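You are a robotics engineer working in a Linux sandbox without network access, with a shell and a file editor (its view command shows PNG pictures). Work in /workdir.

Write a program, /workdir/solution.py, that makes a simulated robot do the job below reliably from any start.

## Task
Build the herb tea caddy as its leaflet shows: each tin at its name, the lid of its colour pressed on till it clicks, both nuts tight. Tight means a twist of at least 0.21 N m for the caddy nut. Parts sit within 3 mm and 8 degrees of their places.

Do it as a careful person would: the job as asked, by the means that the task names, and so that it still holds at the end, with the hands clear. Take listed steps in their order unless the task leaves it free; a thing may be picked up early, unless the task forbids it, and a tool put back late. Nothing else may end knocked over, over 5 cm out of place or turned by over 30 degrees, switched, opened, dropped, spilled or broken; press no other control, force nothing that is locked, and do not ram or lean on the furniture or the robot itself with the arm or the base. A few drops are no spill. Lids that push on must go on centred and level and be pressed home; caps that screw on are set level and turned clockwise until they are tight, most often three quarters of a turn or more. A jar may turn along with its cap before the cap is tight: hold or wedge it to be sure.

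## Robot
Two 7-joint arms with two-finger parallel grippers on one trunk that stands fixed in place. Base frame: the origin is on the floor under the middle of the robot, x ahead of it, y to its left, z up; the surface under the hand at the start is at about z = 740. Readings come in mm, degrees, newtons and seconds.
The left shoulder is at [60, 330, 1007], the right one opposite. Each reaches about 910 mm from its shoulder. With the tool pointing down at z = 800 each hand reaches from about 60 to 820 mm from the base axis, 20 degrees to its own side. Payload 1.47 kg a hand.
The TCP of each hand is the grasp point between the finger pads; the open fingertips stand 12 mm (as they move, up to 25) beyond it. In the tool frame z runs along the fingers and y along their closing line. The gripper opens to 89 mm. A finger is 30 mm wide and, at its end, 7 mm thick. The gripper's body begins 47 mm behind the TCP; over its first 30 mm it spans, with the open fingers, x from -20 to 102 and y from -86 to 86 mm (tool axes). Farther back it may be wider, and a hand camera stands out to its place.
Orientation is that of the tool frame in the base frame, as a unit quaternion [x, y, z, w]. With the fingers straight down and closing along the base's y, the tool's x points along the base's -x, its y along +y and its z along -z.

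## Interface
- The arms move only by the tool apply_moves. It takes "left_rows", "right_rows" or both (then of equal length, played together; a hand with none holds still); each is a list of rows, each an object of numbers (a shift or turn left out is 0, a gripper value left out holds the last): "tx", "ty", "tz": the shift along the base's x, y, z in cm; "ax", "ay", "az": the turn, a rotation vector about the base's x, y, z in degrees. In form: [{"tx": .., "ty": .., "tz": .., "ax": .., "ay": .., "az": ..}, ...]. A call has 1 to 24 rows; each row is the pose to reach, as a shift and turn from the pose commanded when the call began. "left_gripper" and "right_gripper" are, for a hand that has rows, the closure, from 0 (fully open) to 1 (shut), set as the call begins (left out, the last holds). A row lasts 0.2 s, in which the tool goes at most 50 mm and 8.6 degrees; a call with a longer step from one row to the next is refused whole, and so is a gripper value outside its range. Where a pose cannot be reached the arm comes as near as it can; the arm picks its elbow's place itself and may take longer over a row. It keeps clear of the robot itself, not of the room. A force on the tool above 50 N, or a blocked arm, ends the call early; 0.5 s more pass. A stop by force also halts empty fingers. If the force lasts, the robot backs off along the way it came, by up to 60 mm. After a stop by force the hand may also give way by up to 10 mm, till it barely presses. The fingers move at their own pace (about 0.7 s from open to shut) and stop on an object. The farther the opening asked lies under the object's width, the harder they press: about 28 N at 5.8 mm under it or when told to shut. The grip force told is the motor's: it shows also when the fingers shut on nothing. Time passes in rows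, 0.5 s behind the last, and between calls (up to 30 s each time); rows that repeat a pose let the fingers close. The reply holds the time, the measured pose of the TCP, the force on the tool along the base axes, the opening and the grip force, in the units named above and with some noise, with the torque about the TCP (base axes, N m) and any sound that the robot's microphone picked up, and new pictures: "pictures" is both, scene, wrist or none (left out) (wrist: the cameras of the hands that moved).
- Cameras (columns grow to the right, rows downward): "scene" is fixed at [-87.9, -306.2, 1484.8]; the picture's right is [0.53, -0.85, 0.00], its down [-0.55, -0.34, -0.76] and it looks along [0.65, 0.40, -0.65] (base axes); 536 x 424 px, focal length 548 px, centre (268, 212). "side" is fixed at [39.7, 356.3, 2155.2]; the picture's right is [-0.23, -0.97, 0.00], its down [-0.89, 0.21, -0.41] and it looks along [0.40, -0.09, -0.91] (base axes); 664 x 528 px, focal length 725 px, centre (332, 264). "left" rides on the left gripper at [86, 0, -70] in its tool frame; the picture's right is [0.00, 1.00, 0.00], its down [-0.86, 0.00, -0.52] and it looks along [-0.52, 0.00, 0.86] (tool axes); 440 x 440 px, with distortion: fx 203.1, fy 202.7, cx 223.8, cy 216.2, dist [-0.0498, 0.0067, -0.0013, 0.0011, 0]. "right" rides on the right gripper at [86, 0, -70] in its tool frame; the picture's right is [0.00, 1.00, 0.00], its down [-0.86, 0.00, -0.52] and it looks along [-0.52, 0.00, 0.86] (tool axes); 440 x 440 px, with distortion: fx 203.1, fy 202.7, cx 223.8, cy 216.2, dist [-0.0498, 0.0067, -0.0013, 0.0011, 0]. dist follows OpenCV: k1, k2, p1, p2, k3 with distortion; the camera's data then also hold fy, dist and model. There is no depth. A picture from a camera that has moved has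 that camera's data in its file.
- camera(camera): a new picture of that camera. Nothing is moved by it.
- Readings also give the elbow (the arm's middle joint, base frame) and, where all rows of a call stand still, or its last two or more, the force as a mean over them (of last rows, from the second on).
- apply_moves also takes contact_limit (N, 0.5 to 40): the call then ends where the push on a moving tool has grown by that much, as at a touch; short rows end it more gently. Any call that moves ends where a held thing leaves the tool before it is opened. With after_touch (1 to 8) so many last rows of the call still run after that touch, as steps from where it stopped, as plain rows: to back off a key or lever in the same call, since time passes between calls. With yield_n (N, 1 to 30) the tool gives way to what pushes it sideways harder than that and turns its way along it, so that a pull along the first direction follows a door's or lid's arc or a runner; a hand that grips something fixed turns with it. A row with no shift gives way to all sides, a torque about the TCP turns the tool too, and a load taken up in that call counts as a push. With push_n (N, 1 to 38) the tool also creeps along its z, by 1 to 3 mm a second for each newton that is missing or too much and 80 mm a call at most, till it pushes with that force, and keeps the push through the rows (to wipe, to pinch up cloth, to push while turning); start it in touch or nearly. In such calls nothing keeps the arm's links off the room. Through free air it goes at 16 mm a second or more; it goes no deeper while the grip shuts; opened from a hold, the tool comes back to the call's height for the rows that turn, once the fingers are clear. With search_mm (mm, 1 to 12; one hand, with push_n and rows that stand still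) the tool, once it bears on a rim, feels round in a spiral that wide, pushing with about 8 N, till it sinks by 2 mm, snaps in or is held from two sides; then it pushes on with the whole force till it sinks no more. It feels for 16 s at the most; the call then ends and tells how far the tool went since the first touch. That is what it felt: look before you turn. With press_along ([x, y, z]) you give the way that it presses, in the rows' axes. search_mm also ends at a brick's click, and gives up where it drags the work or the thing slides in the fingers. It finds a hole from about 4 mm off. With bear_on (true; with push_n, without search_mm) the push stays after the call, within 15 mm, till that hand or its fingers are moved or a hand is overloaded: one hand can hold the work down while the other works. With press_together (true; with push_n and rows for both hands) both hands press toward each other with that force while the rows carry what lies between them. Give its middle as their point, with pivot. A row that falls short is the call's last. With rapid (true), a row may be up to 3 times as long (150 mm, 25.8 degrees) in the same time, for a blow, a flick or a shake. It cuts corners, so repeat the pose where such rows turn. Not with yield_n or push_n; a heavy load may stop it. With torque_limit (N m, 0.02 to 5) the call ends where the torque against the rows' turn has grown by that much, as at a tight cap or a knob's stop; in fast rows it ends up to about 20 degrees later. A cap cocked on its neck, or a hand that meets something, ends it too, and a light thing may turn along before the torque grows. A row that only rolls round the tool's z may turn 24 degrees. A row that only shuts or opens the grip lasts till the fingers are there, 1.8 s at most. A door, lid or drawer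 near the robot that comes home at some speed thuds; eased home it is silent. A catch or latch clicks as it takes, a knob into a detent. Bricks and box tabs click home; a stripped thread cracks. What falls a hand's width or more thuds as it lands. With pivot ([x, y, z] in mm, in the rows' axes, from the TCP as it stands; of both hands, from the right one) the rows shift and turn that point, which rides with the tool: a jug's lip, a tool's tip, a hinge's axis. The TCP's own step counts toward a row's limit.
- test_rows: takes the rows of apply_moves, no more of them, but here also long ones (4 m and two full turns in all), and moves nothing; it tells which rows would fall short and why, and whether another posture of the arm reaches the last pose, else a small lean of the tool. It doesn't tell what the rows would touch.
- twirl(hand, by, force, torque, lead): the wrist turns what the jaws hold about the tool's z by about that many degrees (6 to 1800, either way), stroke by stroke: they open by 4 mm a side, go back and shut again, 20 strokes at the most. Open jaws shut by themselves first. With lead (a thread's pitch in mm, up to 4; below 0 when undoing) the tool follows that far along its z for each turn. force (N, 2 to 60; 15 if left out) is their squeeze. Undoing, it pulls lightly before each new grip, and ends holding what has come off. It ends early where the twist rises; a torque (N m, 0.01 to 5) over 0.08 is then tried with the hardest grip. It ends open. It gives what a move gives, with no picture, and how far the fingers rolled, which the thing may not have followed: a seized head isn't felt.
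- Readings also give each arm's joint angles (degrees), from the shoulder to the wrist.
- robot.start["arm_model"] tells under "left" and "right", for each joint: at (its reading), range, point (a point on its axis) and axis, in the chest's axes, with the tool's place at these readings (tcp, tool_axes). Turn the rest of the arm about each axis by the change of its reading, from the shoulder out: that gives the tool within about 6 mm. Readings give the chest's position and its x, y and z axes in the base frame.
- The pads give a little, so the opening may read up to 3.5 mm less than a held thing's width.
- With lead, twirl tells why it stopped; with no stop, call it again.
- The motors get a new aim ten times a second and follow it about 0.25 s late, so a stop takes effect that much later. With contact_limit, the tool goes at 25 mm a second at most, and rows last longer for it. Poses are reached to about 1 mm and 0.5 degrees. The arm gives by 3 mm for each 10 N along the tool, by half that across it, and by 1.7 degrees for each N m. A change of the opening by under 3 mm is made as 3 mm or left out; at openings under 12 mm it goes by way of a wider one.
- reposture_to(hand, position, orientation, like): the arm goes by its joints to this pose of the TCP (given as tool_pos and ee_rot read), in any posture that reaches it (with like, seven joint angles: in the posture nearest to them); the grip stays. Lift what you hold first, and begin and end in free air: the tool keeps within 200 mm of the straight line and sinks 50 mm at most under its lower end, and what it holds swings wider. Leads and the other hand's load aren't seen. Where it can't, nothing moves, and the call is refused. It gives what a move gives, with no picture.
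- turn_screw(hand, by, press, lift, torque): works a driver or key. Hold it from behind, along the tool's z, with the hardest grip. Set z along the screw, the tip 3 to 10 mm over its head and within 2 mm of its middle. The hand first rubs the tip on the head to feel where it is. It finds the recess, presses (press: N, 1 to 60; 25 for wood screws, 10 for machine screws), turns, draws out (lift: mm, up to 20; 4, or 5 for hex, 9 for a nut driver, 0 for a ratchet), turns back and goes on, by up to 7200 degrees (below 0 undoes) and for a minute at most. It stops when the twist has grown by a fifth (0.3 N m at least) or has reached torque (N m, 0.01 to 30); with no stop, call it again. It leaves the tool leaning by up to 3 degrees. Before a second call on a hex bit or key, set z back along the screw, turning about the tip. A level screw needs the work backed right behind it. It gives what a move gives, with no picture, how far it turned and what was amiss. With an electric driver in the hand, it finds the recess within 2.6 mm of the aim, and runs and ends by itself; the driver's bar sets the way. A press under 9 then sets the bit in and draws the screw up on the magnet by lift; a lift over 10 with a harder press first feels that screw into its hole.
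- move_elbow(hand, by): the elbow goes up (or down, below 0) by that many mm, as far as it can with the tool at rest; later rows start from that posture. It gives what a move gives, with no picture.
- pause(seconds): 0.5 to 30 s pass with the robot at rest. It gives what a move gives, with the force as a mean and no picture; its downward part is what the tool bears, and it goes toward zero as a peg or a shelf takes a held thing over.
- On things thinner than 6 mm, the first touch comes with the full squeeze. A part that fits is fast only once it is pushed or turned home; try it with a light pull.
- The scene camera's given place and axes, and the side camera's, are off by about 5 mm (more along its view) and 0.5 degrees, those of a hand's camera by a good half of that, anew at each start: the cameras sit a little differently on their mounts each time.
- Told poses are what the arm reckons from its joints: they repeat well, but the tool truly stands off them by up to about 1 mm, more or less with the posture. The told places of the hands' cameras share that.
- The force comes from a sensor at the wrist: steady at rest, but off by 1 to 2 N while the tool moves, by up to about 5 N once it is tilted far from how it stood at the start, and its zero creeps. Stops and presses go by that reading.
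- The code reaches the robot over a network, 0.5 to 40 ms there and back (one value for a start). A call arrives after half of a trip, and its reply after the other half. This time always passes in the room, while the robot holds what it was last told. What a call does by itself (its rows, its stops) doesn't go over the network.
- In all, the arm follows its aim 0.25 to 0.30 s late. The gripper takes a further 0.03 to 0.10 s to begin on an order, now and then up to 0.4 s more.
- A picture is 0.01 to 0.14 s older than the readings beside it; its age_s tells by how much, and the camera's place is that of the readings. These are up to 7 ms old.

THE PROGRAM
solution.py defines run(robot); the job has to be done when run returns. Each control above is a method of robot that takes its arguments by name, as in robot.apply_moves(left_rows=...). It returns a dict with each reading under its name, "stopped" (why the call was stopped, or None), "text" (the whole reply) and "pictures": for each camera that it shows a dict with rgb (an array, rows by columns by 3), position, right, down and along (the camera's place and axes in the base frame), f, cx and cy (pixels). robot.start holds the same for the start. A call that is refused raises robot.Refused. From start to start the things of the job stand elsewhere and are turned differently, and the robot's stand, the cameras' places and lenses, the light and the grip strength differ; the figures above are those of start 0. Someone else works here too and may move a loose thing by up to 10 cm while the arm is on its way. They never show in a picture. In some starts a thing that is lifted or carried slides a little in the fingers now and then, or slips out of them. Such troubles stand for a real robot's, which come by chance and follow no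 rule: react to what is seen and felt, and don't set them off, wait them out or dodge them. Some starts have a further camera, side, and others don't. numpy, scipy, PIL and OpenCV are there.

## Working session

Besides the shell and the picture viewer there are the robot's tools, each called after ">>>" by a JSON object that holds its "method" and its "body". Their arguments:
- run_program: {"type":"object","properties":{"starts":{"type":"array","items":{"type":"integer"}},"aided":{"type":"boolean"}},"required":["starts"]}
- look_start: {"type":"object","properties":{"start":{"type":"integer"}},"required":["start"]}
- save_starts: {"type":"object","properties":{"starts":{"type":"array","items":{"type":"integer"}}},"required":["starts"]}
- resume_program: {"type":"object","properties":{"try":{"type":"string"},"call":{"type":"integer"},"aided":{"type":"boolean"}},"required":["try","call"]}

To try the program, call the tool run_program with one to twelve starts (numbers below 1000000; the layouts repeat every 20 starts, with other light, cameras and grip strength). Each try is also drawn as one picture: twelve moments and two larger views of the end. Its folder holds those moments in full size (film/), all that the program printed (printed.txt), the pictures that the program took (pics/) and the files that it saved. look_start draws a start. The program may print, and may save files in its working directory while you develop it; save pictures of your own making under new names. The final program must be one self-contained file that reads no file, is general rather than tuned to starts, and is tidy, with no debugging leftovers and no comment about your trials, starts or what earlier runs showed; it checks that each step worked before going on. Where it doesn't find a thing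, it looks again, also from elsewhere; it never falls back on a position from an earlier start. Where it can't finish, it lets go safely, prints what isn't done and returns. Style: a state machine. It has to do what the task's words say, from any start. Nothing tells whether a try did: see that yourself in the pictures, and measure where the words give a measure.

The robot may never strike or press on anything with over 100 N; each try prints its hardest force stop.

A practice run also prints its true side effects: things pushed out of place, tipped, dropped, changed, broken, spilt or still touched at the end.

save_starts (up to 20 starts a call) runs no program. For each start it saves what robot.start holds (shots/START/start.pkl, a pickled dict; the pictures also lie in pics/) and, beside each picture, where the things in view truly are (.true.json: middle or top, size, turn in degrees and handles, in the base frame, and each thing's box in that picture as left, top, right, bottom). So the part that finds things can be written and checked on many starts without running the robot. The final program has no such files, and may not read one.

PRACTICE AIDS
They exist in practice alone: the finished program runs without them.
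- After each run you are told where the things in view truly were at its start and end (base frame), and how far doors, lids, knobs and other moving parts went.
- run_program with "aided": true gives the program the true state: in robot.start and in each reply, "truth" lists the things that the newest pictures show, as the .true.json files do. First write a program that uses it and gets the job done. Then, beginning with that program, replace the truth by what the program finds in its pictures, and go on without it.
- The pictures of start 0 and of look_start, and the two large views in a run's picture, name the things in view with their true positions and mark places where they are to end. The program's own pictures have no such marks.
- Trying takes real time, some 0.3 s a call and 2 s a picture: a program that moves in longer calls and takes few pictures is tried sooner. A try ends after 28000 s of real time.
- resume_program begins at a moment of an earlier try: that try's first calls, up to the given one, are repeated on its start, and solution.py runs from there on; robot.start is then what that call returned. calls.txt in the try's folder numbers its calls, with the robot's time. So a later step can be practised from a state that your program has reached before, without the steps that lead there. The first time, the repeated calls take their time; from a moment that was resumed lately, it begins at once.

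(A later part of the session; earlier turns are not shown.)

>>> {"method": "run_program", "body": {"starts": [102,105,106,111,114,108], "aided": true}}

```text
start 102: the program ran to its end; ended at 1043 s after 512 calls; force stops 0; side effects: none; picture: runs/042_start102/film.png
truly, at the start (base frame, mm): herb caddy box middle [630.0, 116.0, 774.0], turned 15.0 degrees; long divider middle [590.0, 410.0, 767.0], turned -90.0 degrees; cross divider middle [670.0, 482.0, 767.0], turned -90.0 degrees; cross divider middle [670.0, 338.0, 767.0], turned -90.0 degrees; chamomile tin middle [779.0, -295.0, 779.0], turned 134.0 degrees; mint tin middle [816.0, -189.0, 774.0], turned -44.0 degrees; horchata tin middle [755.0, -118.0, 779.0], turned -90.0 degrees; aniseed tin middle [693.0, -305.0, 779.0], turned 36.0 degrees; guayusa tin middle [682.0, -225.0, 779.0], turned -144.0 degrees; verbena tin middle [673.0, -118.0, 779.0], turned -90.0 degrees; caddy handle middle [789.0, 494.0, 781.0], turned -48.0 degrees; yellow tin lid middle [468.0, -331.0, 752.0], turned 1.0 degrees; green tin lid middle [515.0, -200.0, 756.0], turned -90.0 degrees; pink tin lid middle [515.0, -118.0, 756.0], turned -90.0 degrees; blue tin lid middle [582.0, -336.0, 754.0], turned 85.0 degrees; purple tin lid middle [593.0, -200.0, 756.0], turned -90.0 degrees
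truly, at the end (base frame, mm): herb caddy box middle [618.0, 115.0, 774.0], turned 22.0 degrees; long divider middle [590.0, 410.0, 767.0], turned -90.0 degrees; cross divider middle [670.0, 482.0, 767.0], turned -90.0 degrees; cross divider middle [670.0, 338.0, 767.0], turned -90.0 degrees; chamomile tin middle [552.0, 120.0, 782.0], turned -97.0 degrees; mint tin middle [607.0, 143.0, 782.0], turned -158.0 degrees; horchata tin middle [663.0, 165.0, 782.0], turned -153.0 degrees; aniseed tin middle [574.0, 66.0, 782.0], turned 49.0 degrees; guayusa tin middle [630.0, 88.0, 782.0], turned -64.0 degrees; verbena tin middle [686.0, 109.0, 782.0], turned -85.0 degrees; caddy handle middle [789.0, 494.0, 781.0], turned -48.0 degrees; yellow tin lid middle [468.0, -331.0, 752.0], turned 1.0 degrees; green tin lid middle [515.0, -200.0, 756.0], turned -90.0 degrees; pink tin lid middle [515.0, -118.0, 756.0], turned -90.0 degrees; blue tin lid middle [582.0, -336.0, 754.0], turned 85.0 degrees; purple tin lid middle [593.0, -200.0, 756.0], turned -90.0 degrees
                                                                                                                                                                                                                                                                                                                                                                                                                                                                                                                                                                                                                                                                                                                                                                                                                                                                                                                                                                                                                                                                                                                                                                                                                                                                                                                                                                          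                                                                                                                                                                                                                                                                                                                                                                                                                                                                                                                                                                                                                                                                                      
J [172.9  71.1 148.6 161.8 145.5 107.2 171. ] rss 603 MB
SUMMARY calls 512 pics 136 clock 1043 cpu 245 searches 9; skipped None; miss None; not done []; troubles ['DROP', 'pink tin/carry: dropped', 'DROP', 'green tin/carry: dropped', 'DROP', 'yellow tin/carry: dropped', 'DROP', 'orange tin/carry: dropped', 'orange tin/locate: it is not where it was', 'orange tin/locate: it is not where it was', 'orange tin/locate: it is not where it was', 'DROP', 'purple tin/carry: dropped', 'DROP', 'blue tin/carry: dropped']

start 105: the program ran to its end; ended at 985 s after 476 calls; force stops 0; side effects: none; picture: runs/042_start105/film.png
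truly, at the start (base frame, mm): herb caddy box middle [575.0, 186.0, 774.0], turned 153.0 degrees; long divider middle [533.0, 510.0, 767.0], turned -90.0 degrees; cross divider middle [613.0, 581.0, 767.0], turned -90.0 degrees; cross divider middle [612.0, 437.0, 767.0], turned -90.0 degrees; chamomile tin middle [786.0, -178.0, 763.0], turned -84.0 degrees; mint tin middle [737.0, -103.0, 779.0], turned -134.0 degrees; horchata tin middle [705.0, -18.0, 779.0], turned -90.0 degrees; aniseed tin middle [623.0, -213.0, 779.0], turned -91.0 degrees; guayusa tin middle [623.0, -100.0, 779.0], turned -90.0 degrees; verbena tin middle [638.0, -5.0, 779.0], turned -60.0 degrees; caddy handle middle [698.0, 509.0, 790.0], turned -90.0 degrees; yellow tin lid middle [425.0, -243.0, 752.0], turned -64.0 degrees; green tin lid middle [465.0, -100.0, 756.0], turned -90.0 degrees; pink tin lid middle [465.0, -18.0, 756.0], turned -90.0 degrees; blue tin lid middle [553.0, -218.0, 756.0], turned -104.0 degrees; purple tin lid middle [543.0, -100.0, 756.0], turned -90.0 degrees
truly, at the end (base frame, mm): herb caddy box middle [575.0, 186.0, 774.0], turned 153.0 degrees; long divider middle [533.0, 510.0, 767.0], turned -90.0 degrees; cross divider middle [613.0, 581.0, 767.0], turned -90.0 degrees; cross divider middle [612.0, 437.0, 767.0], turned -90.0 degrees; chamomile tin middle [616.0, 132.0, 782.0], turned 4.0 degrees; mint tin middle [563.0, 159.0, 782.0], turned 42.0 degrees; horchata tin middle [509.0, 186.0, 782.0], turned 105.0 degrees; aniseed tin middle [641.0, 185.0, 782.0], turned 89.0 degrees; guayusa tin middle [589.0, 212.0, 782.0], turned 22.0 degrees; verbena tin middle [535.0, 240.0, 782.0], turned 0.0 degrees; caddy handle middle [698.0, 509.0,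 790.0], turned -90.0 degrees; yellow tin lid middle [425.0, -242.0, 752.0], turned -63.0 degrees; green tin lid middle [465.0, -100.0, 756.0], turned -90.0 degrees; pink tin lid middle [465.0, -18.0, 756.0], turned -90.0 degrees; blue tin lid middle [553.0, -218.0, 756.0], turned -104.0 degrees; purple tin lid middle [543.0, -100.0, 756.0], turned -90.0 degrees
                                                                                                                                                                                                                                                                                                                                                                                                                                                                                                                                                                                                                                                                                                                                                                                                                                                                                                                                                                                                                                                                                                                                                                                                                                                                                                                                                                                                                                                                                                                                                                                                                                                                                                                                                                                                                                                                                                                     
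J [ 68.6  71.9  63.  162.   93.7 102.  135.4] rss 403 MB
SUMMARY calls 476 pics 126 clock 985 cpu 273 searches 9; skipped None; miss None; not done []; troubles ['DROP', 'pink tin/carry: dropped', 'DROP', 'green tin/carry: dropped', 'DROP', 'yellow tin/carry: dropped', 'DROP', 'orange tin/carry: dropped', 'orange tin/lift: the orange tin left the fingers', 'DROP', 'purple tin/carry: dropped', 'purple tin/pick: the fingers met something on the way down', 'purple tin/pick: the fingers met something on the way down', 'purple tin/locate: it does not show clearly', 'purple tin/lift: the purple tin left the fingers', 'DROP', 'blue tin/carry: dropped']

start 106: the program ran to its end; ended at 672 s after 354 calls; force stops 0; side effects: none; picture: runs/042_start106/film.png
truly, at the start (base frame, mm): herb caddy box middle [612.0, 166.0, 774.0], turned -15.0 degrees; long divider middle [590.0, 510.0, 767.0], turned -90.0 degrees; cross divider middle [670.0, 582.0, 767.0], turned -90.0 degrees; cross divider middle [670.0, 438.0, 767.0], turned -90.0 degrees; chamomile tin middle [830.0, -181.0, 770.0], turned -95.0 degrees; mint tin middle [834.0, -60.0, 770.0], turned 107.0 degrees; horchata tin middle [755.0, -18.0, 779.0], turned -90.0 degrees; aniseed tin middle [667.0, -270.0, 763.0], turned -179.0 degrees; guayusa tin middle [663.0, -111.0, 779.0], turned -135.0 degrees; verbena tin middle [685.0, -3.0, 779.0], turned 96.0 degrees; caddy handle middle [755.0, 587.0, 786.0], turned -70.0 degrees; yellow tin lid middle [515.0, -182.0, 756.0], turned -90.0 degrees; green tin lid middle [515.0, -100.0, 756.0], turned -90.0 degrees; pink tin lid middle [515.0, -18.0, 756.0], turned -90.0 degrees; blue tin lid middle [593.0, -182.0, 756.0], turned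 -90.0 degrees; purple tin lid middle [593.0, -100.0, 756.0], turned -90.0 degrees
truly, at the end (base frame, mm): herb caddy box middle [612.0, 166.0, 774.0], turned -15.0 degrees; long divider middle [590.0, 510.0, 767.0], turned -90.0 degrees; cross divider middle [670.0, 582.0, 767.0], turned -90.0 degrees; cross divider middle [670.0, 438.0, 767.0], turned -90.0 degrees; chamomile tin middle [563.0, 210.0, 782.0], turned -132.0 degrees; mint tin middle [929.0, -51.0, 763.0], turned 110.0 degrees; horchata tin middle [679.0, 179.0, 782.0], turned -89.0 degrees; aniseed tin middle [629.0, -354.0, 763.0], turned -138.0 degrees; guayusa tin middle [666.0, -109.0, 779.0], turned -133.0 degrees; verbena tin middle [685.0, -3.0, 779.0], turned 96.0 degrees; caddy handle middle [755.0, 587.0, 786.0], turned -70.0 degrees; yellow tin lid middle [515.0, -182.0, 756.0], turned -90.0 degrees; green tin lid middle [515.0, -99.0, 756.0], turned -90.0 degrees; pink tin lid middle [515.0, -18.0, 756.0], turned -90.0 degrees; blue tin lid middle [593.0, -187.0, 756.0], turned -93.0 degrees; purple tin lid middle [594.0, -95.0, 756.0], turned -90.0 degrees
                                                                                                                                                                                                                                                                                                                                                                                                                                                                                                                                                                                                                                                                                                                                                                                                                                                                                                                                                                                                                                                                                                                                                                         
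J [ 50.3  77.1 113.8 162.3 148.6 116.8 164.2] rss 414 MB
SUMMARY calls 354 pics 78 clock 672 cpu 206 searches 8; skipped ['green tin', 'orange tin', 'purple tin', 'blue tin']; miss None; not done []; troubles ['DROP', 'pink tin/carry: dropped', 'DROP', 'green tin/carry: dropped', 'green tin/locate: there is no way to take it', 'green tin/locate: there is no way to take it', 'green tin/locate: there is no way to take it', 'green tin/locate: there is no way to take it', 'green tin/locate: there is no way to take it', 'DROP', 'yellow tin/carry: dropped', 'orange tin/locate: the left arm fell short', 'orange tin/locate: the left arm fell short', 'orange tin/locate: the left arm fell short', 'orange tin/locate: the left arm fell short', 'orange tin/locate: the left arm fell short', 'orange tin/locate: the left arm fell short', 'purple tin/locate: the left arm fell short', 'purple tin/locate: the left arm fell short', 'purple tin/locate: the left arm fell short', 'purple tin/locate: the left arm fell short', 'purple tin/locate: the left arm fell short', 'purple tin/locate: the left arm fell short', 'DROP', 'blue tin/carry: dropped', 'blue tin/locate: the right arm fell short', 'blue tin/locate: the right arm fell short', 'blue tin/locate: the right arm fell short', 'blue tin/locate: the right arm fell short', 'blue tin/locate: the right arm fell short']

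start 111: the program ran to its end; ended at 1182 s after 532 calls; force stops 0; side effects: none; picture: runs/042_start111/film.png
truly, at the start (base frame, mm): herb caddy box middle [609.0, 261.0, 774.0], turned -167.0 degrees; long divider middle [582.0, 571.0, 767.0], turned -92.0 degrees; cross divider middle [664.0, 640.0, 767.0], turned -92.0 degrees; cross divider middle [659.0, 496.0, 767.0], turned -92.0 degrees; chamomile tin middle [793.0, -147.0, 779.0], turned 19.0 degrees; mint tin middle [787.0, -31.0, 779.0], turned -61.0 degrees; horchata tin middle [743.0, 40.0, 779.0], turned 14.0 degrees; aniseed tin middle [679.0, -241.0, 763.0], turned 179.0 degrees; guayusa tin middle [676.0, -52.0, 779.0], turned -89.0 degrees; verbena tin middle [675.0, 30.0, 779.0], turned -89.0 degrees; caddy handle middle [725.0, 590.0, 790.0], turned -99.0 degrees; yellow tin lid middle [520.0, -192.0, 754.0], turned 177.0 degrees; green tin lid middle [518.0, -55.0, 756.0], turned -89.0 degrees; pink tin lid middle [517.0, 27.0, 756.0], turned -89.0 degrees; blue tin lid middle [596.0, -182.0, 756.0], turned -104.0 degrees; purple tin lid middle [596.0, -53.0, 756.0], turned -89.0 degrees
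truly, at the end (base frame, mm): herb caddy box middle [609.0, 261.0, 774.0], turned -167.0 degrees; long divider middle [582.0, 571.0, 767.0], turned -92.0 degrees; cross divider middle [664.0, 640.0, 767.0], turned -92.0 degrees; cross divider middle [659.0, 496.0, 767.0], turned -92.0 degrees; chamomile tin middle [675.0, 244.0, 782.0], turned 94.0 degrees; mint tin middle [533.0, -124.0, 772.0], turned -132.0 degrees; horchata tin middle [559.0, 217.0, 782.0], turned 19.0 degrees; aniseed tin middle [661.0, 304.0, 782.0], turned -105.0 degrees; guayusa tin middle [603.0, 289.0, 782.0], turned -60.0 degrees; verbena tin middle [670.0, -1.0, 772.0], turned 62.0 degrees; caddy handle middle [725.0, 590.0, 790.0], turned -99.0 degrees; yellow tin lid middle [520.0, -192.0, 754.0], turned 178.0 degrees; green tin lid middle [518.0, -55.0, 756.0], turned -89.0 degrees; pink tin lid middle [517.0, 27.0, 756.0], turned -89.0 degrees; blue tin lid middle [595.0, -185.0, 756.0], turned -105.0 degrees; purple tin lid middle [677.0, 122.0, 747.0], turned 20.0 degrees
                                                                                                                                                                                                                                                                                                                                                                                                                                                                                                                                                                                                                                                                                                                                                                                                                                                                                                                                                                                                                                                                                                                                                                                                                                                                                                                                                                         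                                                                                                                                                                                                                                                     
J [174.2  74.3 149.4 162.3  94.4 105.3 130.7] rss 717 MB
SUMMARY calls 532 pics 172 clock 1182 cpu 435 searches 13; skipped ['orange tin', 'green tin']; miss None; not done []; troubles ['DROP', 'pink tin/carry: dropped', 'DROP', 'green tin/carry: dropped', 'DROP', 'orange tin/carry: dropped', 'orange tin/locate: there is no way to take it', 'orange tin/locate: there is no way to take it', 'orange tin/locate: there is no way to take it', 'orange tin/locate: there is no way to take it', 'orange tin/locate: it is not where it was', 'purple lid/locate: it is not where it was', 'green tin/locate: it does not show clearly', 'green tin/pick: the fingers met something on the way down', 'green tin/pick: the fingers shut to 0 mm', 'green tin/locate: the right arm fell short', 'green tin/locate: the right arm fell short', 'DROP', 'yellow tin/carry: dropped', 'DROP', 'purple tin/carry: dropped', 'DROP', 'blue tin/carry: dropped']

start 114: the program ran to its end; ended at 820 s after 400 calls; force stops 0; side effects: none; picture: runs/042_start114/film.png
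truly, at the start (base frame, mm): herb caddy box middle [518.0, 206.0, 774.0], turned 93.0 degrees; long divider middle [540.0, 510.0, 767.0], turned -90.0 degrees; cross divider middle [620.0, 582.0, 767.0], turned -90.0 degrees; cross divider middle [620.0, 438.0, 767.0], turned -90.0 degrees; chamomile tin middle [861.0, -132.0, 770.0], turned 57.0 degrees; mint tin middle [780.0, -124.0, 770.0], turned -164.0 degrees; horchata tin middle [705.0, -18.0, 779.0], turned -90.0 degrees; aniseed tin middle [636.0, -275.0, 763.0], turned -180.0 degrees; guayusa tin middle [623.0, -100.0, 779.0], turned -90.0 degrees; verbena tin middle [623.0, -18.0, 779.0], turned -90.0 degrees; caddy handle middle [705.0, 510.0, 790.0], turned -90.0 degrees; yellow tin lid middle [491.0, -250.0, 752.0], turned -6.0 degrees; green tin lid middle [465.0, -100.0, 756.0], turned -90.0 degrees; pink tin lid middle [462.0, 3.0, 756.0], turned 176.0 degrees; blue tin lid middle [588.0, -170.0, 756.0], turned 175.0 degrees; purple tin lid middle [543.0, -100.0, 756.0], turned -90.0 degrees
truly, at the end (base frame, mm): herb caddy box middle [518.0, 206.0, 774.0], turned 93.0 degrees; long divider middle [540.0, 510.0, 767.0], turned -90.0 degrees; cross divider middle [620.0, 582.0, 767.0], turned -90.0 degrees; cross divider middle [620.0, 438.0, 767.0], turned -90.0 degrees; chamomile tin middle [492.0, 143.0, 782.0], turned 135.0 degrees; mint tin middle [489.0, 203.0, 782.0], turned -127.0 degrees; horchata tin middle [486.0, 263.0, 782.0], turned 40.0 degrees; aniseed tin middle [552.0, 148.0, 782.0], turned 173.0 degrees; guayusa tin middle [548.0, 209.0, 782.0], turned -3.0 degrees; verbena tin middle [545.0, 268.0, 782.0], turned 47.0 degrees; caddy handle middle [705.0, 510.0,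 790.0], turned -90.0 degrees; yellow tin lid middle [491.0, -250.0, 752.0], turned -6.0 degrees; green tin lid middle [465.0, -100.0, 756.0], turned -90.0 degrees; pink tin lid middle [462.0, 3.0, 756.0], turned 176.0 degrees; blue tin lid middle [588.0, -170.0, 756.0], turned 174.0 degrees; purple tin lid middle [670.0, 197.0, 747.0], turned 15.0 degrees
                                                                                                                                                                                                                                                                                                                                                                                                                                                                                                                                                                                                                                                                                                                                                                                                                                                                                                                                                                                                                                                                                                                                                                                                                                                                                                                                                                                                                                                                                                                                                                                                                                                                                                                                                                                                                                                                                                                                                                                                                                                                                                                         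                                                                               
J [173.9  70.9 149.2 161.7 167.6 111.2 168.3] rss 403 MB
SUMMARY calls 400 pics 101 clock 820 cpu 203 searches 6; skipped None; miss None; not done []; troubles ['DROP', 'pink tin/carry: dropped', 'DROP', 'green tin/carry: dropped', 'DROP', 'yellow tin/carry: dropped', 'DROP', 'purple tin/carry: dropped', 'DROP', 'orange tin/carry: dropped', 'DROP', 'blue tin/carry: dropped']

start 108: the program ran to its end; ended at 805 s after 414 calls; force stops 0; side effects: none; picture: runs/042_start108/film.png
truly, at the start (base frame, mm): herb caddy box middle [557.0, 171.0, 774.0], turned -20.0 degrees; long divider middle [540.0, 460.0, 767.0], turned -90.0 degrees; cross divider middle [620.0, 532.0, 767.0], turned -90.0 degrees; cross divider middle [620.0, 388.0, 767.0], turned -90.0 degrees; chamomile tin middle [705.0, -232.0, 779.0], turned -90.0 degrees; mint tin middle [794.0, -174.0, 763.0], turned -99.0 degrees; horchata tin middle [691.0, -47.0, 779.0], turned 18.0 degrees; aniseed tin middle [611.0, -262.0, 779.0], turned 170.0 degrees; guayusa tin middle [617.0, -187.0, 779.0], turned -173.0 degrees; verbena tin middle [623.0, -68.0, 779.0], turned -90.0 degrees; caddy handle middle [703.0, 546.0, 786.0], turned 91.0 degrees; yellow tin lid middle [445.0, -288.0, 753.0], turned -1.0 degrees; green tin lid middle [465.0, -150.0, 756.0], turned -90.0 degrees; pink tin lid middle [465.0, -68.0, 756.0], turned -90.0 degrees; blue tin lid middle [543.0, -232.0, 756.0], turned -90.0 degrees; purple tin lid middle [543.0, -150.0, 756.0], turned -90.0 degrees
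truly, at the end (base frame, mm): herb caddy box middle [557.0, 171.0, 774.0], turned -20.0 degrees; long divider middle [540.0, 460.0, 767.0], turned -90.0 degrees; cross divider middle [620.0, 532.0, 767.0], turned -90.0 degrees; cross divider middle [620.0, 388.0, 767.0], turned -90.0 degrees; chamomile tin middle [511.0, 219.0, 782.0], turned 5.0 degrees; mint tin middle [568.0, 199.0, 782.0], turned -141.0 degrees; horchata tin middle [624.0, 178.0, 782.0], turned -124.0 degrees; aniseed tin middle [491.0, 162.0, 782.0], turned 147.0 degrees; guayusa tin middle [548.0, 142.0, 782.0], turned 152.0 degrees; verbena tin middle [604.0, 122.0, 782.0], turned -53.0 degrees; caddy handle middle [703.0, 546.0, 786.0], turned 91.0 degrees; yellow tin lid middle [445.0, -288.0, 753.0], turned -1.0 degrees; green tin lid middle [465.0, -150.0, 756.0], turned -90.0 degrees; pink tin lid middle [465.0, -68.0, 756.0], turned -90.0 degrees; blue tin lid middle [543.0, -232.0, 756.0], turned -90.0 degrees; purple tin lid middle [543.0, -150.0, 756.0], turned -90.0 degrees
                                                                                                                                                                                                                                                                                                                                                                                                                                                                                                                                                                                                                                                                                                                                                                                                                                                                                                                                                                                                                                                                                                                                                                                                                                                                                                                                                                        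                                                                                                                                                                                                                                                                                                                                                                                                                                                                                                                                                                                                                                                                                                                                                                                 
J [175.   91.7 149.8 161.8 101.3  99.7 174.2] rss 398 MB
SUMMARY calls 414 pics 105 clock 805 cpu 206 searches 6; skipped None; miss None; not done []; troubles ['DROP', 'pink tin/carry: dropped', 'DROP', 'green tin/carry: dropped', 'DROP', 'yellow tin/carry: dropped', 'yellow tin/locate: it does not show clearly', 'DROP', 'orange tin/carry: dropped', 'DROP', 'purple tin/carry: dropped', 'DROP', 'blue tin/carry: dropped']
```

```bash
cd /workdir; f=runs/042_start106/printed.txt; n=$(grep -n "TROUBLE the left arm fell short" $f | head -1 | cut -d: -f1); sed -n "$((n-45)),$((n+22))p" $f | grep -v "true " | sed "s/'left_gripper'/gr/; s/'right_gripper'/gr/" | cut -c1-260
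```

```text
    refit yellow tin v62(1) ok e0.63 c0.66 d[ 2.4 -0.7 -0. ] r[ 0.  0. -0.] -> [589.7 316.6 800.0|165.0/0.0]
  CHOOSE: yellow tin  (call 213, pic 62, clock 462, cpu 177)
  LOCATE: yellow tin  (call 213, pic 62, clock 462, cpu 177)
    plan yellow tin left tool [589.7 316.6 804.2|0.0/0.0] tw181 slack188 pitch0 gap66 spot None 0.0s
      #214 l n13 {gr: 0.26} -> [589.5 316.7 874.6|0.1/0.4] F[0.1, -0.3, 0.2] T0.00 g65.5/0 
    refit yellow tin v63(1) ok e0.77 c0.73 d[-0.7  0.  -0. ] r[-0.  0.  0.] -> [588.9 316.6 800.0|165.0/0.0]
    flip? yellow tin as is e0.77 c0.73 flipped e0.81 c0.38 
  PICK: yellow tin  (call 215, pic 63, clock 465, cpu 177)
      #216 l n4  -> [588.7 316.7 844.3|0.0/0.4] F[0.1, -0.3, 0.3] T0.00 g65.5/0 
      #217 l n11 {'contact_limit': 4} -> [588.9 316.5 804.1|0.0/0.2] F[-0.1, -0.4, 0.4] T0.00 g65.5/0 
    refit yellow tin v64(1) ok e0.80 c0.70 d[-0.8 -0.2  0. ] r[ 0.  0. -0.] -> [588.1 316.5 800.0|165.0/0.0]
      #219 l n2 {gr: 1.0} -> [588.9 316.5 804.4|-0.0/0.3] F[-0.1, -0.3, 0.5] T0.01 g45.5/27 
  LIFT: yellow tin  (call 219, pic 64, clock 471, cpu 177)
      #220 l n2  -> [589.0 316.4 809.3|-0.0/0.3] F[-0.2, -0.4, -0.2] T0.01 g45.5/28 
      #221 l n7  -> [588.9 316.7 874.6|0.1/0.3] F[0.0, -0.2, -0.4] T0.00 g45.5/27 
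  CARRY: yellow tin  (call 221, pic 64, clock 474, cpu 177)
  AIM: yellow tin  (call 221, pic 64, clock 474, cpu 177)
      #222 l n8  -> [561.5 208.1 886.9|-15.9/0.1] F[0.0, -0.3, -0.1] T0.01 g45.5/28 
    refit yellow tin v65(1) ok e0.77 c0.70 d[ 0.3  0.1 -0.1] r[-0.  -0.3 -0. ] -> [561.0 208.2 882.9|164.1/0.4]
    refit box v65(1) ok e0.90 c0.88 d[0.9 3.5 0. ] r[-0.   0.   0.6] -> [611.3 166.3 789.7|-15.2/0.0]
  INSERT: yellow tin  (call 223, pic 65, clock 476, cpu 177)
      #224 l n4  -> [562.3 210.8 874.5|-15.3/0.2] F[0.3, -0.3, -0.2] T0.01 g45.5/28 
      #225 l n22 {'contact_limit': 3} -> [561.9 210.9 831.3|-15.2/0.6] F[0.1, -0.4, -0.1] T0.01 g45.5/28 
      #226 l n10 {'contact_limit': 3} -> [561.9 211.3 816.6|-15.2/0.6] F[-0.1, -0.2, 0.6] T0.01 g45.5/27 stopped in row 10 (left hand): TOUCH
  RELEASE: yellow tin  (call 226, pic 65, clock 485, cpu 177)
      #227 l n2 {gr: 0.42} -> [561.9 211.3 816.6|-15.2/0.6] F[0.0, -0.3, 0.5] T0.01 g51.1/0 
      #228 l n7  -> [561.0 211.5 886.6|-15.2/0.5] F[-0.1, -0.3, 0.2] T0.01 g51.1/0 
  VERIFY: yellow tin  (call 228, pic 65, clock 488, cpu 177)
      #229 l n2 {gr: 0.0} -> [561.0 211.5 886.6|-15.2/0.5] F[0.1, -0.6, 0.3] T0.00 g88.8/0 
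    refit box v66(1) ok e0.91 c0.88 d[-0.2 -0.   0. ] r[-0.   0.   0.2] -> [611.1 166.3 789.7|-15.0/0.0]
    refit yellow tin v66(1) ok e0.81 c0.49 d[ 1.1 -0.1 -0.1] r[-0. -0. -0.] -> [562.2 211.0 812.6|165.0/0.0]
  CHOOSE: yellow tin  (call 230, pic 66, clock 489, cpu 178)
  LOCATE: orange tin  (call 230, pic 66, clock 489, cpu 178)
    plan orange tin left tool [683.3 -0.8 815.8|-30.0/7.8] tw178 slack46 pitch8 gap66 spot None 0.1s
      #231 l n7 {gr: 0.26} -> [601.5 136.3 886.3|-21.4/3.1] F[-0.2, -0.4, 0.4] T0.01 g65.9/0 left hand out of reach, approached as far as the arm can: row 3 (row 3: joint 6 at its end (1 is at the shoulder); short by 34.0 mm and 2.0 degrees) J[  30.   74.  -70
      #232 l n5  -> [601.8 135.5 885.9|-21.9/3.2] F[0.0, -0.1, 0.3] T0.01 g65.9/0 left hand out of reach, approached as far as the arm can: row 1 (row 1: joint 6 at its end (1 is at the shoulder); short by 37.0 mm and 3.0 degrees) J[  30.   74.  -71.   28. -11
      #233 l n5  -> [601.9 133.7 886.1|-21.8/3.4] F[0.0, -0.3, 0.5] T0.01 g65.9/0 left hand out of reach, approached as far as the arm can: row 1 (row 1: joint 6 at its end (1 is at the shoulder); short by 36.0 mm and 2.0 degrees) J[  30.   74.  -71.   27. -11
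      #234 l n5  -> [602.4 133.3 886.0|-21.9/3.6] F[0.3, -0.3, 0.2] T0.01 g65.9/0 left hand out of reach, approached as far as the arm can: row 1 (row 1: joint 6 at its end (1 is at the shoulder); short by 36.0 mm and 2.0 degrees) J[  31.   75.  -75.   29. -10
  !!TROUBLE the left arm fell short
orange tin: the left arm fell short
  RECOVER: orange tin  (call 234, pic 66, clock 494, cpu 178)
      #235 l n2  -> [601.8 132.7 886.0|-21.9/3.4] F[0.0, -0.5, 0.4] T0.01 g65.9/0  J[  31.   75.  -75.   29. -109.  -93.  161.]
  CHOOSE: orange tin  (call 235, pic 66, clock 494, cpu 178)
  LOCATE: orange tin  (call 235, pic 66, clock 494, cpu 178)
    plan orange tin left tool [683.3 -0.8 815.8|-30.0/7.8] tw178 slack46 pitch8 gap66 spot None 0.1s
      #236 l n5 {gr: 0.26} -> [602.0 132.2 886.0|-21.9/3.4] F[-0.2, -0.3, 0.4] T0.01 g65.9/0 left hand out of reach, approached as far as the arm can: row 1 (row 1: joint 6 at its end (1 is at the shoulder); short by 36.0 mm and 2.0 degrees) J[  31.   75.  -75
      #237 l n5  -> [602.1 130.6 886.8|-21.9/3.7] F[0.2, -0.2, 0.7] T0.01 g65.9/0 left hand out of reach, approached as far as the arm can: row 1 (row 1: joint 6 at its end (1 is at the shoulder); short by 36.0 mm and 2.0 degrees) J[  31.   75.  -77.   29. -10
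      #238 l n5  -> [602.0 129.6 886.7|-21.9/3.8] F[0.1, -0.4, 0.4] T0.01 g65.9/0 left hand out of reach, approached as far as the arm can: row 1 (row 1: joint 6 at its end (1 is at the shoulder); short by 36.0 mm and 2.0 degrees) J[  31.   75.  -77.   28. -10
      #239 l n5  -> [602.4 128.6 887.0|-22.2/4.0] F[0.1, -0.5, 0.4] T0.01 g65.9/0 left hand out of reach, approached as far as the arm can: row 1 (row 1: joint 6 at its end (1 is at the shoulder); short by 35.0 mm and 2.0 degrees) J[  31.   75.  -77.   27. -10
  !!TROUBLE the left arm fell short
orange tin: the left arm fell short
  RECOVER: orange tin  (call 239, pic 66, clock 498, cpu 178)
      #240 l n2  -> [602.4 128.5 887.0|-22.2/4.0] F[0.1, -0.3, 0.3] T0.01 g65.9/0  J[  31.   75.  -77.   27. -106.  -94.  162.]
  CHOOSE: orange tin  (call 240, pic 66, clock 499, cpu 178)
  LOCATE: orange tin  (call 240, pic 66, clock 499, cpu 178)
    plan orange tin left tool [683.3 -0.8 815.8|-30.0/7.8] tw178 slack46 pitch8 gap66 spot None 0.1s
      #241 l n5 {gr: 0.26} -> [602.8 126.7 887.0|-22.5/4.2] F[0.2, -0.5, 0.6] T0.02 g65.9/0 left hand out of reach, approached as far as the arm can: row 1 (row 1: joint 6 at its end (1 is at the shoulder); short by 34.0 mm and 2.0 degrees) J[  30.   76.  -78.
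      #242 l n5  -> [602.8 125.7 886.7|-22.4/4.2] F[0.0, -0.4, 0.5] T0.01 g65.9/0 left hand out of reach, approached as far as the arm can: row 1 (row 1: joint 6 at its end (1 is at the shoulder); short by 35.0 mm and 2.0 degrees) J[  31.   75.  -78.   28. -10
      #243 l n5  -> [603.0 124.9 886.6|-22.4/4.4] F[0.2, -0.6, 0.3] T0.02 g65.9/0 left hand out of reach, approached as far as the arm can: row 1 (row 1: joint 6 at its end (1 is at the shoulder); short by 34.0 mm and 2.0 degrees) J[  31.   76.  -78.   27. -10
      #244 l n5  -> [602.7 123.0 886.6|-22.8/4.6] F[0.2, -0.5, 0.5] T0.01 g65.9/0 left hand out of reach, approached as far as the arm can: row 1 (row 1: joint 6 at its end (1 is at the shoulder); short by 34.0 mm and 2.0 degrees) J[  31.   76.  -79.   26. -10
  !!TROUBLE the left arm fell short
```

```bash
cd /workdir; f=runs/042_start106/printed.txt; n=$(grep -n "TROUBLE the right arm fell short" $f | head -1 | cut -d: -f1); sed -n "$((n-24)),$((n+14))p" $f | grep -v "true " | sed "s/'left_gripper'/gr/; s/'right_gripper'/gr/" | cut -c1-260; echo; f=runs/042_start111/printed.txt; n=$(grep -n "TROUBLE the right arm fell short" $f | head -1 | cut -d: -f1); sed -n "$((n-14)),$((n+4))p" $f | grep -v "true " | sed "s/'left_gripper'/gr/; s/'right_gripper'/gr/" | cut -c1-260
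```

```text
      #307 r n2  -> [664.9 -279.0 779.2|-88.8/41.5] F[0.3, 0.7, -0.7] T0.04 g45.5/28 
      #308 r n7  -> [664.8 -279.0 845.0|-88.8/41.4] F[0.2, 0.7, -0.8] T0.03 g45.5/28 
  CARRY: blue tin  (call 308, pic 70, clock 580, cpu 189)
      #309 r n9  -> [652.7 -230.5 873.0|-85.3/26.6] F[0.3, 0.5, -0.8] T-0.04 g45.5/28 
   DROPPING blue tin [653.0 -250.6 877.5|119.2/48.6]
      #310 r n2 {gr: 0.0} -> [652.8 -230.5 873.0|-85.3/26.7] F[0.3, 0.5, -0.4] T-0.04 g88.8/0 
  !!TROUBLE dropped
blue tin: dropped
  RECOVER: blue tin  (call 310, pic 70, clock 584, cpu 189)
      #311 r n2  -> [642.7 -229.2 890.8|-85.3/26.7] F[0.3, 0.8, -0.2] T-0.06 g88.8/0 
  SEARCH: blue tin  (call 311, pic 70, clock 585, cpu 189)
      #312 r n6 {gr: 0.0} -> [651.3 -278.5 960.3|-100.4/0.2] F[0.2, 0.5, 0.0] T0.01 g88.8/0 
      #314 r n17 {gr: 0.0} -> [709.4 -221.4 960.1|9.4/0.4] F[0.2, 0.5, -0.1] T0.00 g88.8/0 
      #316 r n17 {gr: 0.0} -> [635.1 -185.3 959.7|119.6/0.3] F[0.3, 0.5, 0.1] T0.00 g88.8/0 
    refit box v73(3) FAIL e0.00 c0.00 d[0. 0. 0.] r[0. 0. 0.] -> [611.1 166.3 789.7|-15.0/0.0]
    find blue tin e0.71 c0.66 [648.5 -377.1 762.1|-48.8/87.6] 14s
  LOCATE: blue tin  (call 317, pic 73, clock 595, cpu 203)
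    plan blue tin right tool [636.4 -363.4 772.6|-48.4/39.6] tw135 slack11 pitch48 gap66 spot [597.3 -12.7 809.0|-150.0/0.0] 0.5s
      #318 r n13 {gr: 0.0} -> [628.6 -354.6 881.1|42.5/0.3] F[0.2, 0.8, -0.1] T0.01 g88.8/0 
      #320 r n19 {gr: 0.26} -> [640.6 -394.0 851.7|-48.1/39.5] F[0.3, 0.8, -0.2] T0.10 g65.9/0 right hand out of reach, approached as far as the arm can: row 17 (row 17: the arm is stretched; short by 9.0 mm and 0.0 degrees)
      #321 r n2  -> [641.1 -394.0 850.5|-48.1/39.5] F[0.2, 0.6, 0.0] T0.07 g65.9/0 right hand out of reach, approached as far as the arm can: row 1 (row 1: the arm is stretched; short by 35.0 mm and 0.0 degrees)
      #322 r n2  -> [641.7 -393.4 849.7|-48.2/39.4] F[0.1, 0.8, -0.1] T0.08 g65.9/0 right hand out of reach, approached as far as the arm can: row 1 (row 1: the arm is stretched; short by 34.0 mm and 0.0 degrees)
      #323 r n2  -> [641.7 -393.6 849.3|-48.2/39.4] F[0.1, 0.7, -0.2] T0.08 g65.9/0 right hand out of reach, approached as far as the arm can: row 1 (row 1: the arm is stretched; short by 33.0 mm and 0.0 degrees)
  !!TROUBLE the right arm fell short
blue tin: the right arm fell short
  RECOVER: blue tin  (call 323, pic 74, clock 619, cpu 204)
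      #324 r n2  -> [624.9 -406.4 876.6|-48.1/39.5] F[0.1, 0.6, -0.1] T0.05 g65.9/0 
  CHOOSE: blue tin  (call 324, pic 74, clock 620, cpu 204)
  LOCATE: blue tin  (call 324, pic 74, clock 620, cpu 204)
    plan blue tin right tool [636.4 -363.4 772.6|-48.4/39.6] tw135 slack11 pitch48 gap66 spot [597.3 -12.7 809.0|-150.0/0.0] 0.5s
      #325 r n16 {gr: 0.0} -> [629.0 -354.9 879.9|42.3/0.2] F[0.2, 0.5, -0.4] T0.01 g88.8/0 
      #327 r n19 {gr: 0.26} -> [641.1 -393.9 850.6|-48.4/39.5] F[0.3, 1.2, -0.4] T0.12 g65.9/0 right hand out of reach, approached as far as the arm can: row 17 (row 17: the arm is stretched; short by 9.0 mm and 0.0 degrees)
      #328 r n2  -> [641.3 -393.8 850.4|-48.4/39.4] F[0.0, 0.9, 0.1] T0.07 g65.9/0 right hand out of reach, approached as far as the arm can: row 1 (row 1: the arm is stretched; short by 34.0 mm and 0.0 degrees)
      #329 r n2  -> [641.5 -394.0 849.7|-48.4/39.5] F[0.0, 0.9, 0.1] T0.07 g65.9/0 right hand out of reach, approached as far as the arm can: row 1 (row 1: the arm is stretched; short by 33.0 mm and 0.0 degrees)
      #330 r n2  -> [641.6 -394.1 848.6|-48.4/39.3] F[0.1, 0.8, -0.1] T0.08 g65.9/0 right hand out of reach, approached as far as the arm can: row 1 (row 1: the arm is stretched; short by 33.0 mm and 0.0 degrees)
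  !!TROUBLE the right arm fell short
blue tin: the right arm fell short
  RECOVER: blue tin  (call 330, pic 75, clock 631, cpu 204)

  SEARCH: green tin  (call 347, pic 126, clock 809, cpu 379)
      #348 r n11 {gr: 0.0} -> [638.9 -85.8 960.2|-82.8/0.1] F[-0.3, -0.4, -0.6] T0.00 g88.8/0 
      #350 r n17 {gr: 0.0} -> [651.5 -26.1 964.6|27.2/7.9] F[-0.4, -0.6, -0.6] T0.01 g88.8/0 
      #352 r n17 {gr: 0.0} -> [595.2 -2.1 959.9|137.3/0.2] F[-0.3, -0.5, -0.6] T0.00 g88.8/0 
    refit box v129(3) ok e0.67 c0.67 d[-0.1  0.3 -0. ] r[-0.   0.  -0.1] -> [608.0 260.7 789.7|-166.6/0.0]
    find green tin e0.57 c0.84 [604.8 -22.4 746.1|0.5/159.8] 19s
  LOCATE: green tin  (call 353, pic 129, clock 820, cpu 398)
    plan green tin right tool [626.0 -29.1 806.3|0.5/20.2] tw151 slack12 pitch180 gap66 spot None 0.1s
      #354 r n8 {gr: 0.0} -> [615.1 -25.6 894.0|90.0/0.2] F[-0.1, -0.4, -0.7] T0.00 g88.8/0 
      #356 r n17 {gr: 0.26} -> [639.8 -40.8 871.3|0.7/20.0] F[-0.2, -0.6, -0.6] T-0.03 g66.0/0 right hand out of reach, approached as far as the arm can: row 16 (row 16: the arm is stretched; short by 10.0 mm and 0.0 degrees)
      #357 r n2  -> [640.0 -41.0 871.5|0.2/20.1] F[-0.3, -0.4, -0.2] T-0.02 g66.0/0 right hand out of reach, approached as far as the arm can: row 1 (row 1: the arm is stretched; short by 10.0 mm and 0.0 degrees)
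      #358 r n2  -> [639.7 -41.1 871.2|0.2/20.1] F[-0.2, 0.0, -0.6] T0.00 g66.0/0 right hand out of reach, approached as far as the arm can: row 1 (row 1: the arm is stretched; short by 10.0 mm and 0.0 degrees)
      #359 r n2  -> [641.0 -41.4 872.0|0.2/19.9] F[-0.2, -0.4, -0.1] T-0.02 g66.0/0 right hand out of reach, approached as far as the arm can: row 1 (row 1: the arm is stretched; short by 10.0 mm and 0.0 degrees)
  !!TROUBLE the right arm fell short
green tin: the right arm fell short
  RECOVER: green tin  (call 359, pic 130, clock 846, cpu 398)
      #360 r n2  -> [633.7 -49.1 886.1|0.2/20.0] F[-0.4, -0.2, -0.5] T-0.02 g66.0/0 
  CHOOSE: green tin  (call 360, pic 130, clock 848, cpu 398)
```

```bash
cd /workdir; f=runs/042_start111/printed.txt; n=$(grep -n "DROPPING green" $f | head -1 | cut -d: -f1); sed -n "$n,\$p" $f | grep -v "^      #" | grep -v "box" | head -150 | cut -c1-170
```

```text
   DROPPING green tin [677.9 27.3 902.4|137.3/37.8]
  !!TROUBLE dropped
green tin: dropped
  RECOVER: green tin  (call 78, pic 25, clock 165, cpu 123)
  SEARCH: green tin  (call 79, pic 25, clock 166, cpu 123)
    find green tin e0.65 c0.84 [666.6 -17.5 772.8|-29.1/88.2] 22s
  LOCATE: green tin  (call 85, pic 28, clock 178, cpu 146)
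    plan green tin NONE
    plan orange tin left tool [674.8 30.3 796.5|60.0/0.5] tw266 slack36 pitch0 gap66 spot [664.1 111.1 800.0|165.0/0.0] 3.4s
  MAKE_ROOM: green tin  (call 85, pic 28, clock 178, cpu 153)
    plan orange tin left tool [674.8 30.3 796.5|60.0/0.5] tw266 slack36 pitch0 gap66 spot [664.1 111.1 800.0|165.0/0.0] 3.4s
  LOCATE: orange tin  (call 85, pic 28, clock 178, cpu 157)
    plan orange tin left tool [674.8 30.3 796.5|60.0/0.5] tw266 slack36 pitch0 gap66 spot [664.1 111.1 800.0|165.0/0.0] 3.5s
    refit orange tin v29(15) ok e0.74 c0.70 d[-0.2 -0.1 -0. ] r[0.3 0.1 0. ] -> [674.5 30.3 809.2|0.0/0.2]
        true orange tin d[-0.5 -0.8  0.2] tilt0(0) yaw0.0 
    refit orange tin v29(1) ok e0.78 c0.71 d[-0.4 -0.1 -0. ] r[ 0. -0.  0.] -> [674.1 30.1 809.1|0.0/0.2]
        true orange tin d[-0.9 -0.9  0.1] tilt0(0) yaw0.0 
  PICK: orange tin  (call 87, pic 29, clock 210, cpu 160)
    refit orange tin v30(16) ok e0.64 c0.66 d[0.2 0.  0.5] r[-0.  -0.2  0. ] -> [674.3 30.2 809.6|0.0/0.3]
        true orange tin d[-0.6 -0.9  0.6] tilt0(0) yaw0.0 
    refit orange tin v30(1) ok e0.62 c0.67 d[-0.3 -0.9  0. ] r[ 0. -0.  0.] -> [674.0 29.2 809.1|0.0/0.3]
        true orange tin d[-0.9 -1.9  0.1] tilt0(0) yaw0.0 
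  LIFT: orange tin  (call 91, pic 30, clock 216, cpu 161)
  CARRY: orange tin  (call 93, pic 30, clock 219, cpu 161)
   DROPPING orange tin [673.0 37.9 905.0|-127.2/39.4]
  !!TROUBLE dropped
orange tin: dropped
  RECOVER: orange tin  (call 95, pic 30, clock 222, cpu 161)
  SEARCH: orange tin  (call 96, pic 30, clock 223, cpu 161)
    find orange tin NONE 19s
    find orange tin e0.59 c0.97 [942.6 851.6 826.5|-0.1/5.9] 11s
  LOCATE: orange tin  (call 127, pic 44, clock 286, cpu 191)
    plan orange tin NONE
  !!TROUBLE there is no way to take it
orange tin: there is no way to take it
  RECOVER: orange tin  (call 127, pic 44, clock 286, cpu 192)
  SEARCH: orange tin  (call 128, pic 44, clock 298, cpu 192)
    find orange tin NONE 17s
    find orange tin e0.36 c0.64 [981.5 844.0 825.2|0.8/20.9] 17s
  LOCATE: orange tin  (call 161, pic 58, clock 364, cpu 227)
    plan orange tin NONE
  !!TROUBLE there is no way to take it
orange tin: there is no way to take it
  RECOVER: orange tin  (call 161, pic 58, clock 364, cpu 227)
  SEARCH: orange tin  (call 162, pic 58, clock 382, cpu 227)
    find orange tin NONE 19s
    find orange tin e0.29 c0.89 [989.6 -334.6 770.2|-134.9/97.8] 19s
  LOCATE: orange tin  (call 192, pic 72, clock 443, cpu 265)
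    plan orange tin NONE
  !!TROUBLE there is no way to take it
orange tin: there is no way to take it
  RECOVER: orange tin  (call 192, pic 72, clock 443, cpu 265)
  SEARCH: orange tin  (call 193, pic 72, clock 464, cpu 265)
    find orange tin NONE 20s
    find orange tin e0.61 c0.95 [997.6 871.8 787.8|-135.2/97.3] 20s
  LOCATE: orange tin  (call 227, pic 86, clock 533, cpu 306)
    plan orange tin NONE
  !!TROUBLE there is no way to take it
orange tin: there is no way to take it
  RECOVER: orange tin  (call 227, pic 86, clock 533, cpu 306)
  SEARCH: orange tin  (call 228, pic 86, clock 554, cpu 306)
    find orange tin NONE 18s
    find orange tin e0.42 c0.74 [468.7 848.6 767.2|0.6/157.7] 20s
  LOCATE: orange tin  (call 261, pic 100, clock 620, cpu 344)
    plan orange tin left tool [471.1 824.3 826.6|43.0/22.3] tw175 slack136 pitch180 gap66 spot None 0.0s
    refit orange tin v102(16) FAIL e0.17 c0.39 d[0. 0. 0.] r[0. 0. 0.] -> [468.7 848.6 767.2|0.6/157.7]
        true orange tin d[-195.2  836.3   23. ] tilt68(90) yaw0.0 MISS
    refit orange tin v102(1) ok e0.37 c0.38 d[ 2.7  4.7 -0. ] r[-0.8  3.9  1.6] -> [471.3 853.3 767.2|2.2/157.7]
        true orange tin d[-190.3  841.4   23. ] tilt68(90) yaw0.0 MISS
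    flip? orange tin as is e0.37 c0.38 flipped e0.27 c0.62 FLIPPED
    plan orange tin left tool [475.8 837.7 810.7|91.2/15.1] tw221 slack77 pitch8 gap66 spot [634.1 121.1 800.0|120.0/0.0] 0.1s
    refit orange tin v103(1) ok e0.30 c0.47 d[-6.1 12.3  0. ] r[ 1.6 -6.5 -2.7] -> [471.6 843.5 822.0|0.4/22.3]
        true orange tin d[-194.3  853.9   22.2] tilt-68(90) yaw0.0 MISS
    flip? orange tin as is e0.30 c0.47 flipped e0.37 c0.24 
    plan orange tin left tool [471.2 850.4 810.8|90.0/14.3] tw219 slack97 pitch8 gap66 spot [634.1 121.1 800.0|120.0/0.0] 0.1s
    refit orange tin v104(1) FAIL e0.13 c0.53 d[0. 0. 0.] r[0. 0. 0.] -> [471.6 843.5 822.0|0.4/22.3]
        true orange tin d[-194.3  853.9   22.2] tilt-68(90) yaw0.0 MISS
  !!TROUBLE it is not where it was
orange tin: it is not where it was
  GIVE_UP: orange tin  (call 270, pic 104, clock 654, cpu 345)
  FINISH: orange tin  (call 272, pic 104, clock 657, cpu 345)
  CHOOSE: orange tin  (call 272, pic 104, clock 657, cpu 345)
  LOCATE: green tin  (call 272, pic 104, clock 657, cpu 345)
    plan green tin right tool [625.9 4.8 784.5|-28.7/1.8] tw121 slack66 pitch90 gap66 spot None 0.6s
    plan purple lid left tool [596.1 -53.3 774.6|28.9/0.6] tw244 slack62 pitch0 gap69 spot [675.4 122.3 754.0|120.0/0.0] 1.7s
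  MAKE_ROOM: green tin  (call 272, pic 104, clock 657, cpu 348)
    plan purple lid left tool [596.1 -53.3 774.6|28.9/0.6] tw244 slack62 pitch0 gap69 spot [675.4 122.3 754.0|120.0/0.0] 1.7s
  LOCATE: purple lid  (call 272, pic 104, clock 657, cpu 349)
    plan purple lid left tool [596.1 -53.3 774.6|28.9/0.6] tw244 slack62 pitch0 gap69 spot [675.4 122.3 754.0|120.0/0.0] 1.8s
    refit purple lid v105(15) FAIL e0.08 c0.33 d[0. 0. 0.] r[0. 0. 0.] -> [596.2 -53.2 762.9|-1.1/0.6]
        true purple lid d[ 6.3 12.8 -0.1] tilt1(0) yaw0.0 MISS
    refit purple lid v105(1) FAIL e0.08 c0.33 d[0. 0. 0.] r[0. 0. 0.] -> [596.2 -53.2 763.2|-1.1/0.6]
        true purple lid d[ 6.3 12.8  0.2] tilt1(0) yaw0.0 MISS
  !!TROUBLE it is not where it was
purple lid: it is not where it was
  RECOVER: purple lid  (call 275, pic 105, clock 669, cpu 352)
  SEARCH: purple lid  (call 276, pic 105, clock 670, cpu 352)
    find purple lid e0.80 c0.83 [589.0 -66.5 762.4|0.0/1.7] 1s
  LOCATE: purple lid  (call 285, pic 108, clock 689, cpu 353)
    plan purple lid left tool [590.7 -65.0 776.2|-134.9/6.3] tw82 slack52 pitch8 gap69 spot [675.4 122.3 754.0|150.0/0.0] 2.0s
    refit purple lid v109(4) ok e0.81 c0.95 d[0.6 0.5 0.8] r[-0.6  0.7  0. ] -> [589.6 -66.0 763.2|0.0/0.9]
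        true purple lid d[-0.4  0.1  0.2] tilt1(0) yaw0.0 
    refit purple lid v109(1) ok e0.84 c0.95 d[0.4 0.  0. ] r[-0. -0. -0.] -> [590.0 -66.0 763.4|0.0/0.9]
        true purple lid d[0.  0.1 0.4] tilt1(0) yaw0.0 
    flip? purple lid as is e0.74 c0.90 flipped e0.67 c0.90 
  PICK: purple lid  (call 292, pic 109, clock 708, cpu 356)
    refit purple lid v110(5) ok e0.67 c0.76 d[-0.3  0.3  0.6] r[-0.7  0.3 -0. ] -> [589.7 -65.8 764.0|0.0/0.2]
        true purple lid d[-0.3  0.3  1. ] tilt0(0) yaw0.0 
    refit purple lid v110(1) ok e0.71 c0.78 d[0.4 0.8 0. ] r[ 0. -0. -0.] -> [590.1 -65.0 763.1|0.0/0.2]
        true purple lid d[0.1 1.  0.1] tilt0(0) yaw0.0 
  LIFT: purple lid  (call 296, pic 110, clock 714, cpu 356)
  CARRY: purple lid  (call 298, pic 110, clock 717, cpu 356)
  AIM: purple lid  (call 298, pic 110, clock 717, cpu 356)
    refit purple lid v111(1) ok e0.80 c0.84 d[-0.5  0.1  0.6] r[-0.  -1.6 -0. ] -> [674.7 122.9 823.8|150.2/1.4]
        true purple lid d[-1.5  0.  -1.2] tilt1(0) yaw0.0 
  SET_DOWN: purple lid  (call 300, pic 111, clock 722, cpu 356)
    refit purple lid v112(1) ok e0.89 c0.98 d[1.3 0.2 0. ] r[0. 0. 0.] -> [676.7 122.5 754.0|150.0/0.0]
        true purple lid d[-0.3  0.5  0. ] tilt0(0) yaw0.0 
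  CHOOSE: purple lid  (call 305, pic 112, clock 730, cpu 356)
  LOCATE: green tin  (call 305, pic 112, clock 730, cpu 356)
    plan green tin right tool [625.9 4.8 784.5|-28.7/1.8] tw121 slack66 pitch90 gap66 spot None 0.5s
    refit green tin v114(5) FAIL e0.15 c0.52 d[0. 0. 0.] r[0. 0. 0.] -> [666.6 -17.5 772.8|-29.1/88.2]
        true green tin d[17.3 29.9 -0.2] tilt-2(90) yaw0.0 MISS
    refit green tin v114(1) ok e0.30 c0.56 d[ 4.4 -7.3 -0. ] r[ 0.  -0.  -0.5] -> [671.1 -24.7 773.9|-29.1/88.2]
        true green tin d[21.9 22.9  0.9] tilt-2(90) yaw0.0 MISS
    flip? green tin as is e0.30 c0.56 flipped e0.36 c0.19 
    plan green tin right tool [630.6 -2.1 785.6|-29.2/1.8] tw121 slack65 pitch90 gap66 spot None 0.4s
    refit green tin v115(1) ok e0.44 c0.63 d[-3.8 -5.   0. ] r[ 0. -0. -0.] -> [667.2 -29.8 773.9|-29.1/88.2]
        true green tin d[18.  17.9  0.9] tilt-2(90) yaw0.0 MISS
    flip? green tin as is e0.44 c0.63 flipped e0.45 c0.23 
    plan green tin right tool [626.7 -7.1 785.6|-29.2/1.8] tw121 slack71 pitch90 gap66 spot None 0.5s
    refit green tin v116(1) ok e0.34 c0.73 d[-2.  -4.1  0. ] r[-0.1  0.1  4.1] -> [665.2 -33.8 773.9|-29.1/88.2]
        true green tin d[15.  11.9  0.9] tilt-2(90) yaw0.0 MISS
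    flip? green tin as is e0.34 c0.73 flipped e0.40 c0.24 
  !!TROUBLE it does not show clearly
green tin: it does not show clearly
  RECOVER: green tin  (call 316, pic 116, clock 749, cpu 358)
  SEARCH: green tin  (call 317, pic 116, clock 750, cpu 358)
    find green tin e0.57 c0.75 [636.8 -35.0 745.4|-0.6/158.8] 18s
  LOCATE: green tin  (call 323, pic 119, clock 760, cpu 377)
    plan green tin right tool [616.4 -23.9 805.3|14.7/21.2] tw164 slack127 pitch180 gap66 spot None 0.1s
    refit green tin v121(5) ok e0.39 c0.82 d[-0.5 -6.7  5. ] r[-8.4  2.4 -3.4] -> [636.3 -41.7 750.5|-1.3/155.2]
        true green tin d[5.4 1.1 5.7] tilt65(90) yaw0.0 MISS
    refit green tin v121(1) ok e0.52 c0.70 d[ 2.3  4.  -0. ] r[-1.3  1.8 -1.1] -> [638.6 -37.7 758.0|-2.0/155.2]
        true green tin d[ 8.7  5.8 13.2] tilt65(90) yaw0.0 MISS
    flip? green tin as is e0.52 c0.70 flipped e0.35 c0.38 
    plan green tin right tool [623.9 -15.1 816.2|12.3/24.8] tw161 slack72 pitch180 gap66 spot None 0.1s
    refit green tin v122(1) ok e0.49 c0.59 d[-6.  -5.4  0. ] r[-2.9  6.8 -3.4] -> [632.7 -43.1 758.0|-4.7/155.2]
        true green tin d[ 6.7  2.1 13.2] tilt65(90) yaw0.0 MISS
    flip? green tin as is e0.49 c0.59 flipped e0.28 c0.27 
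```

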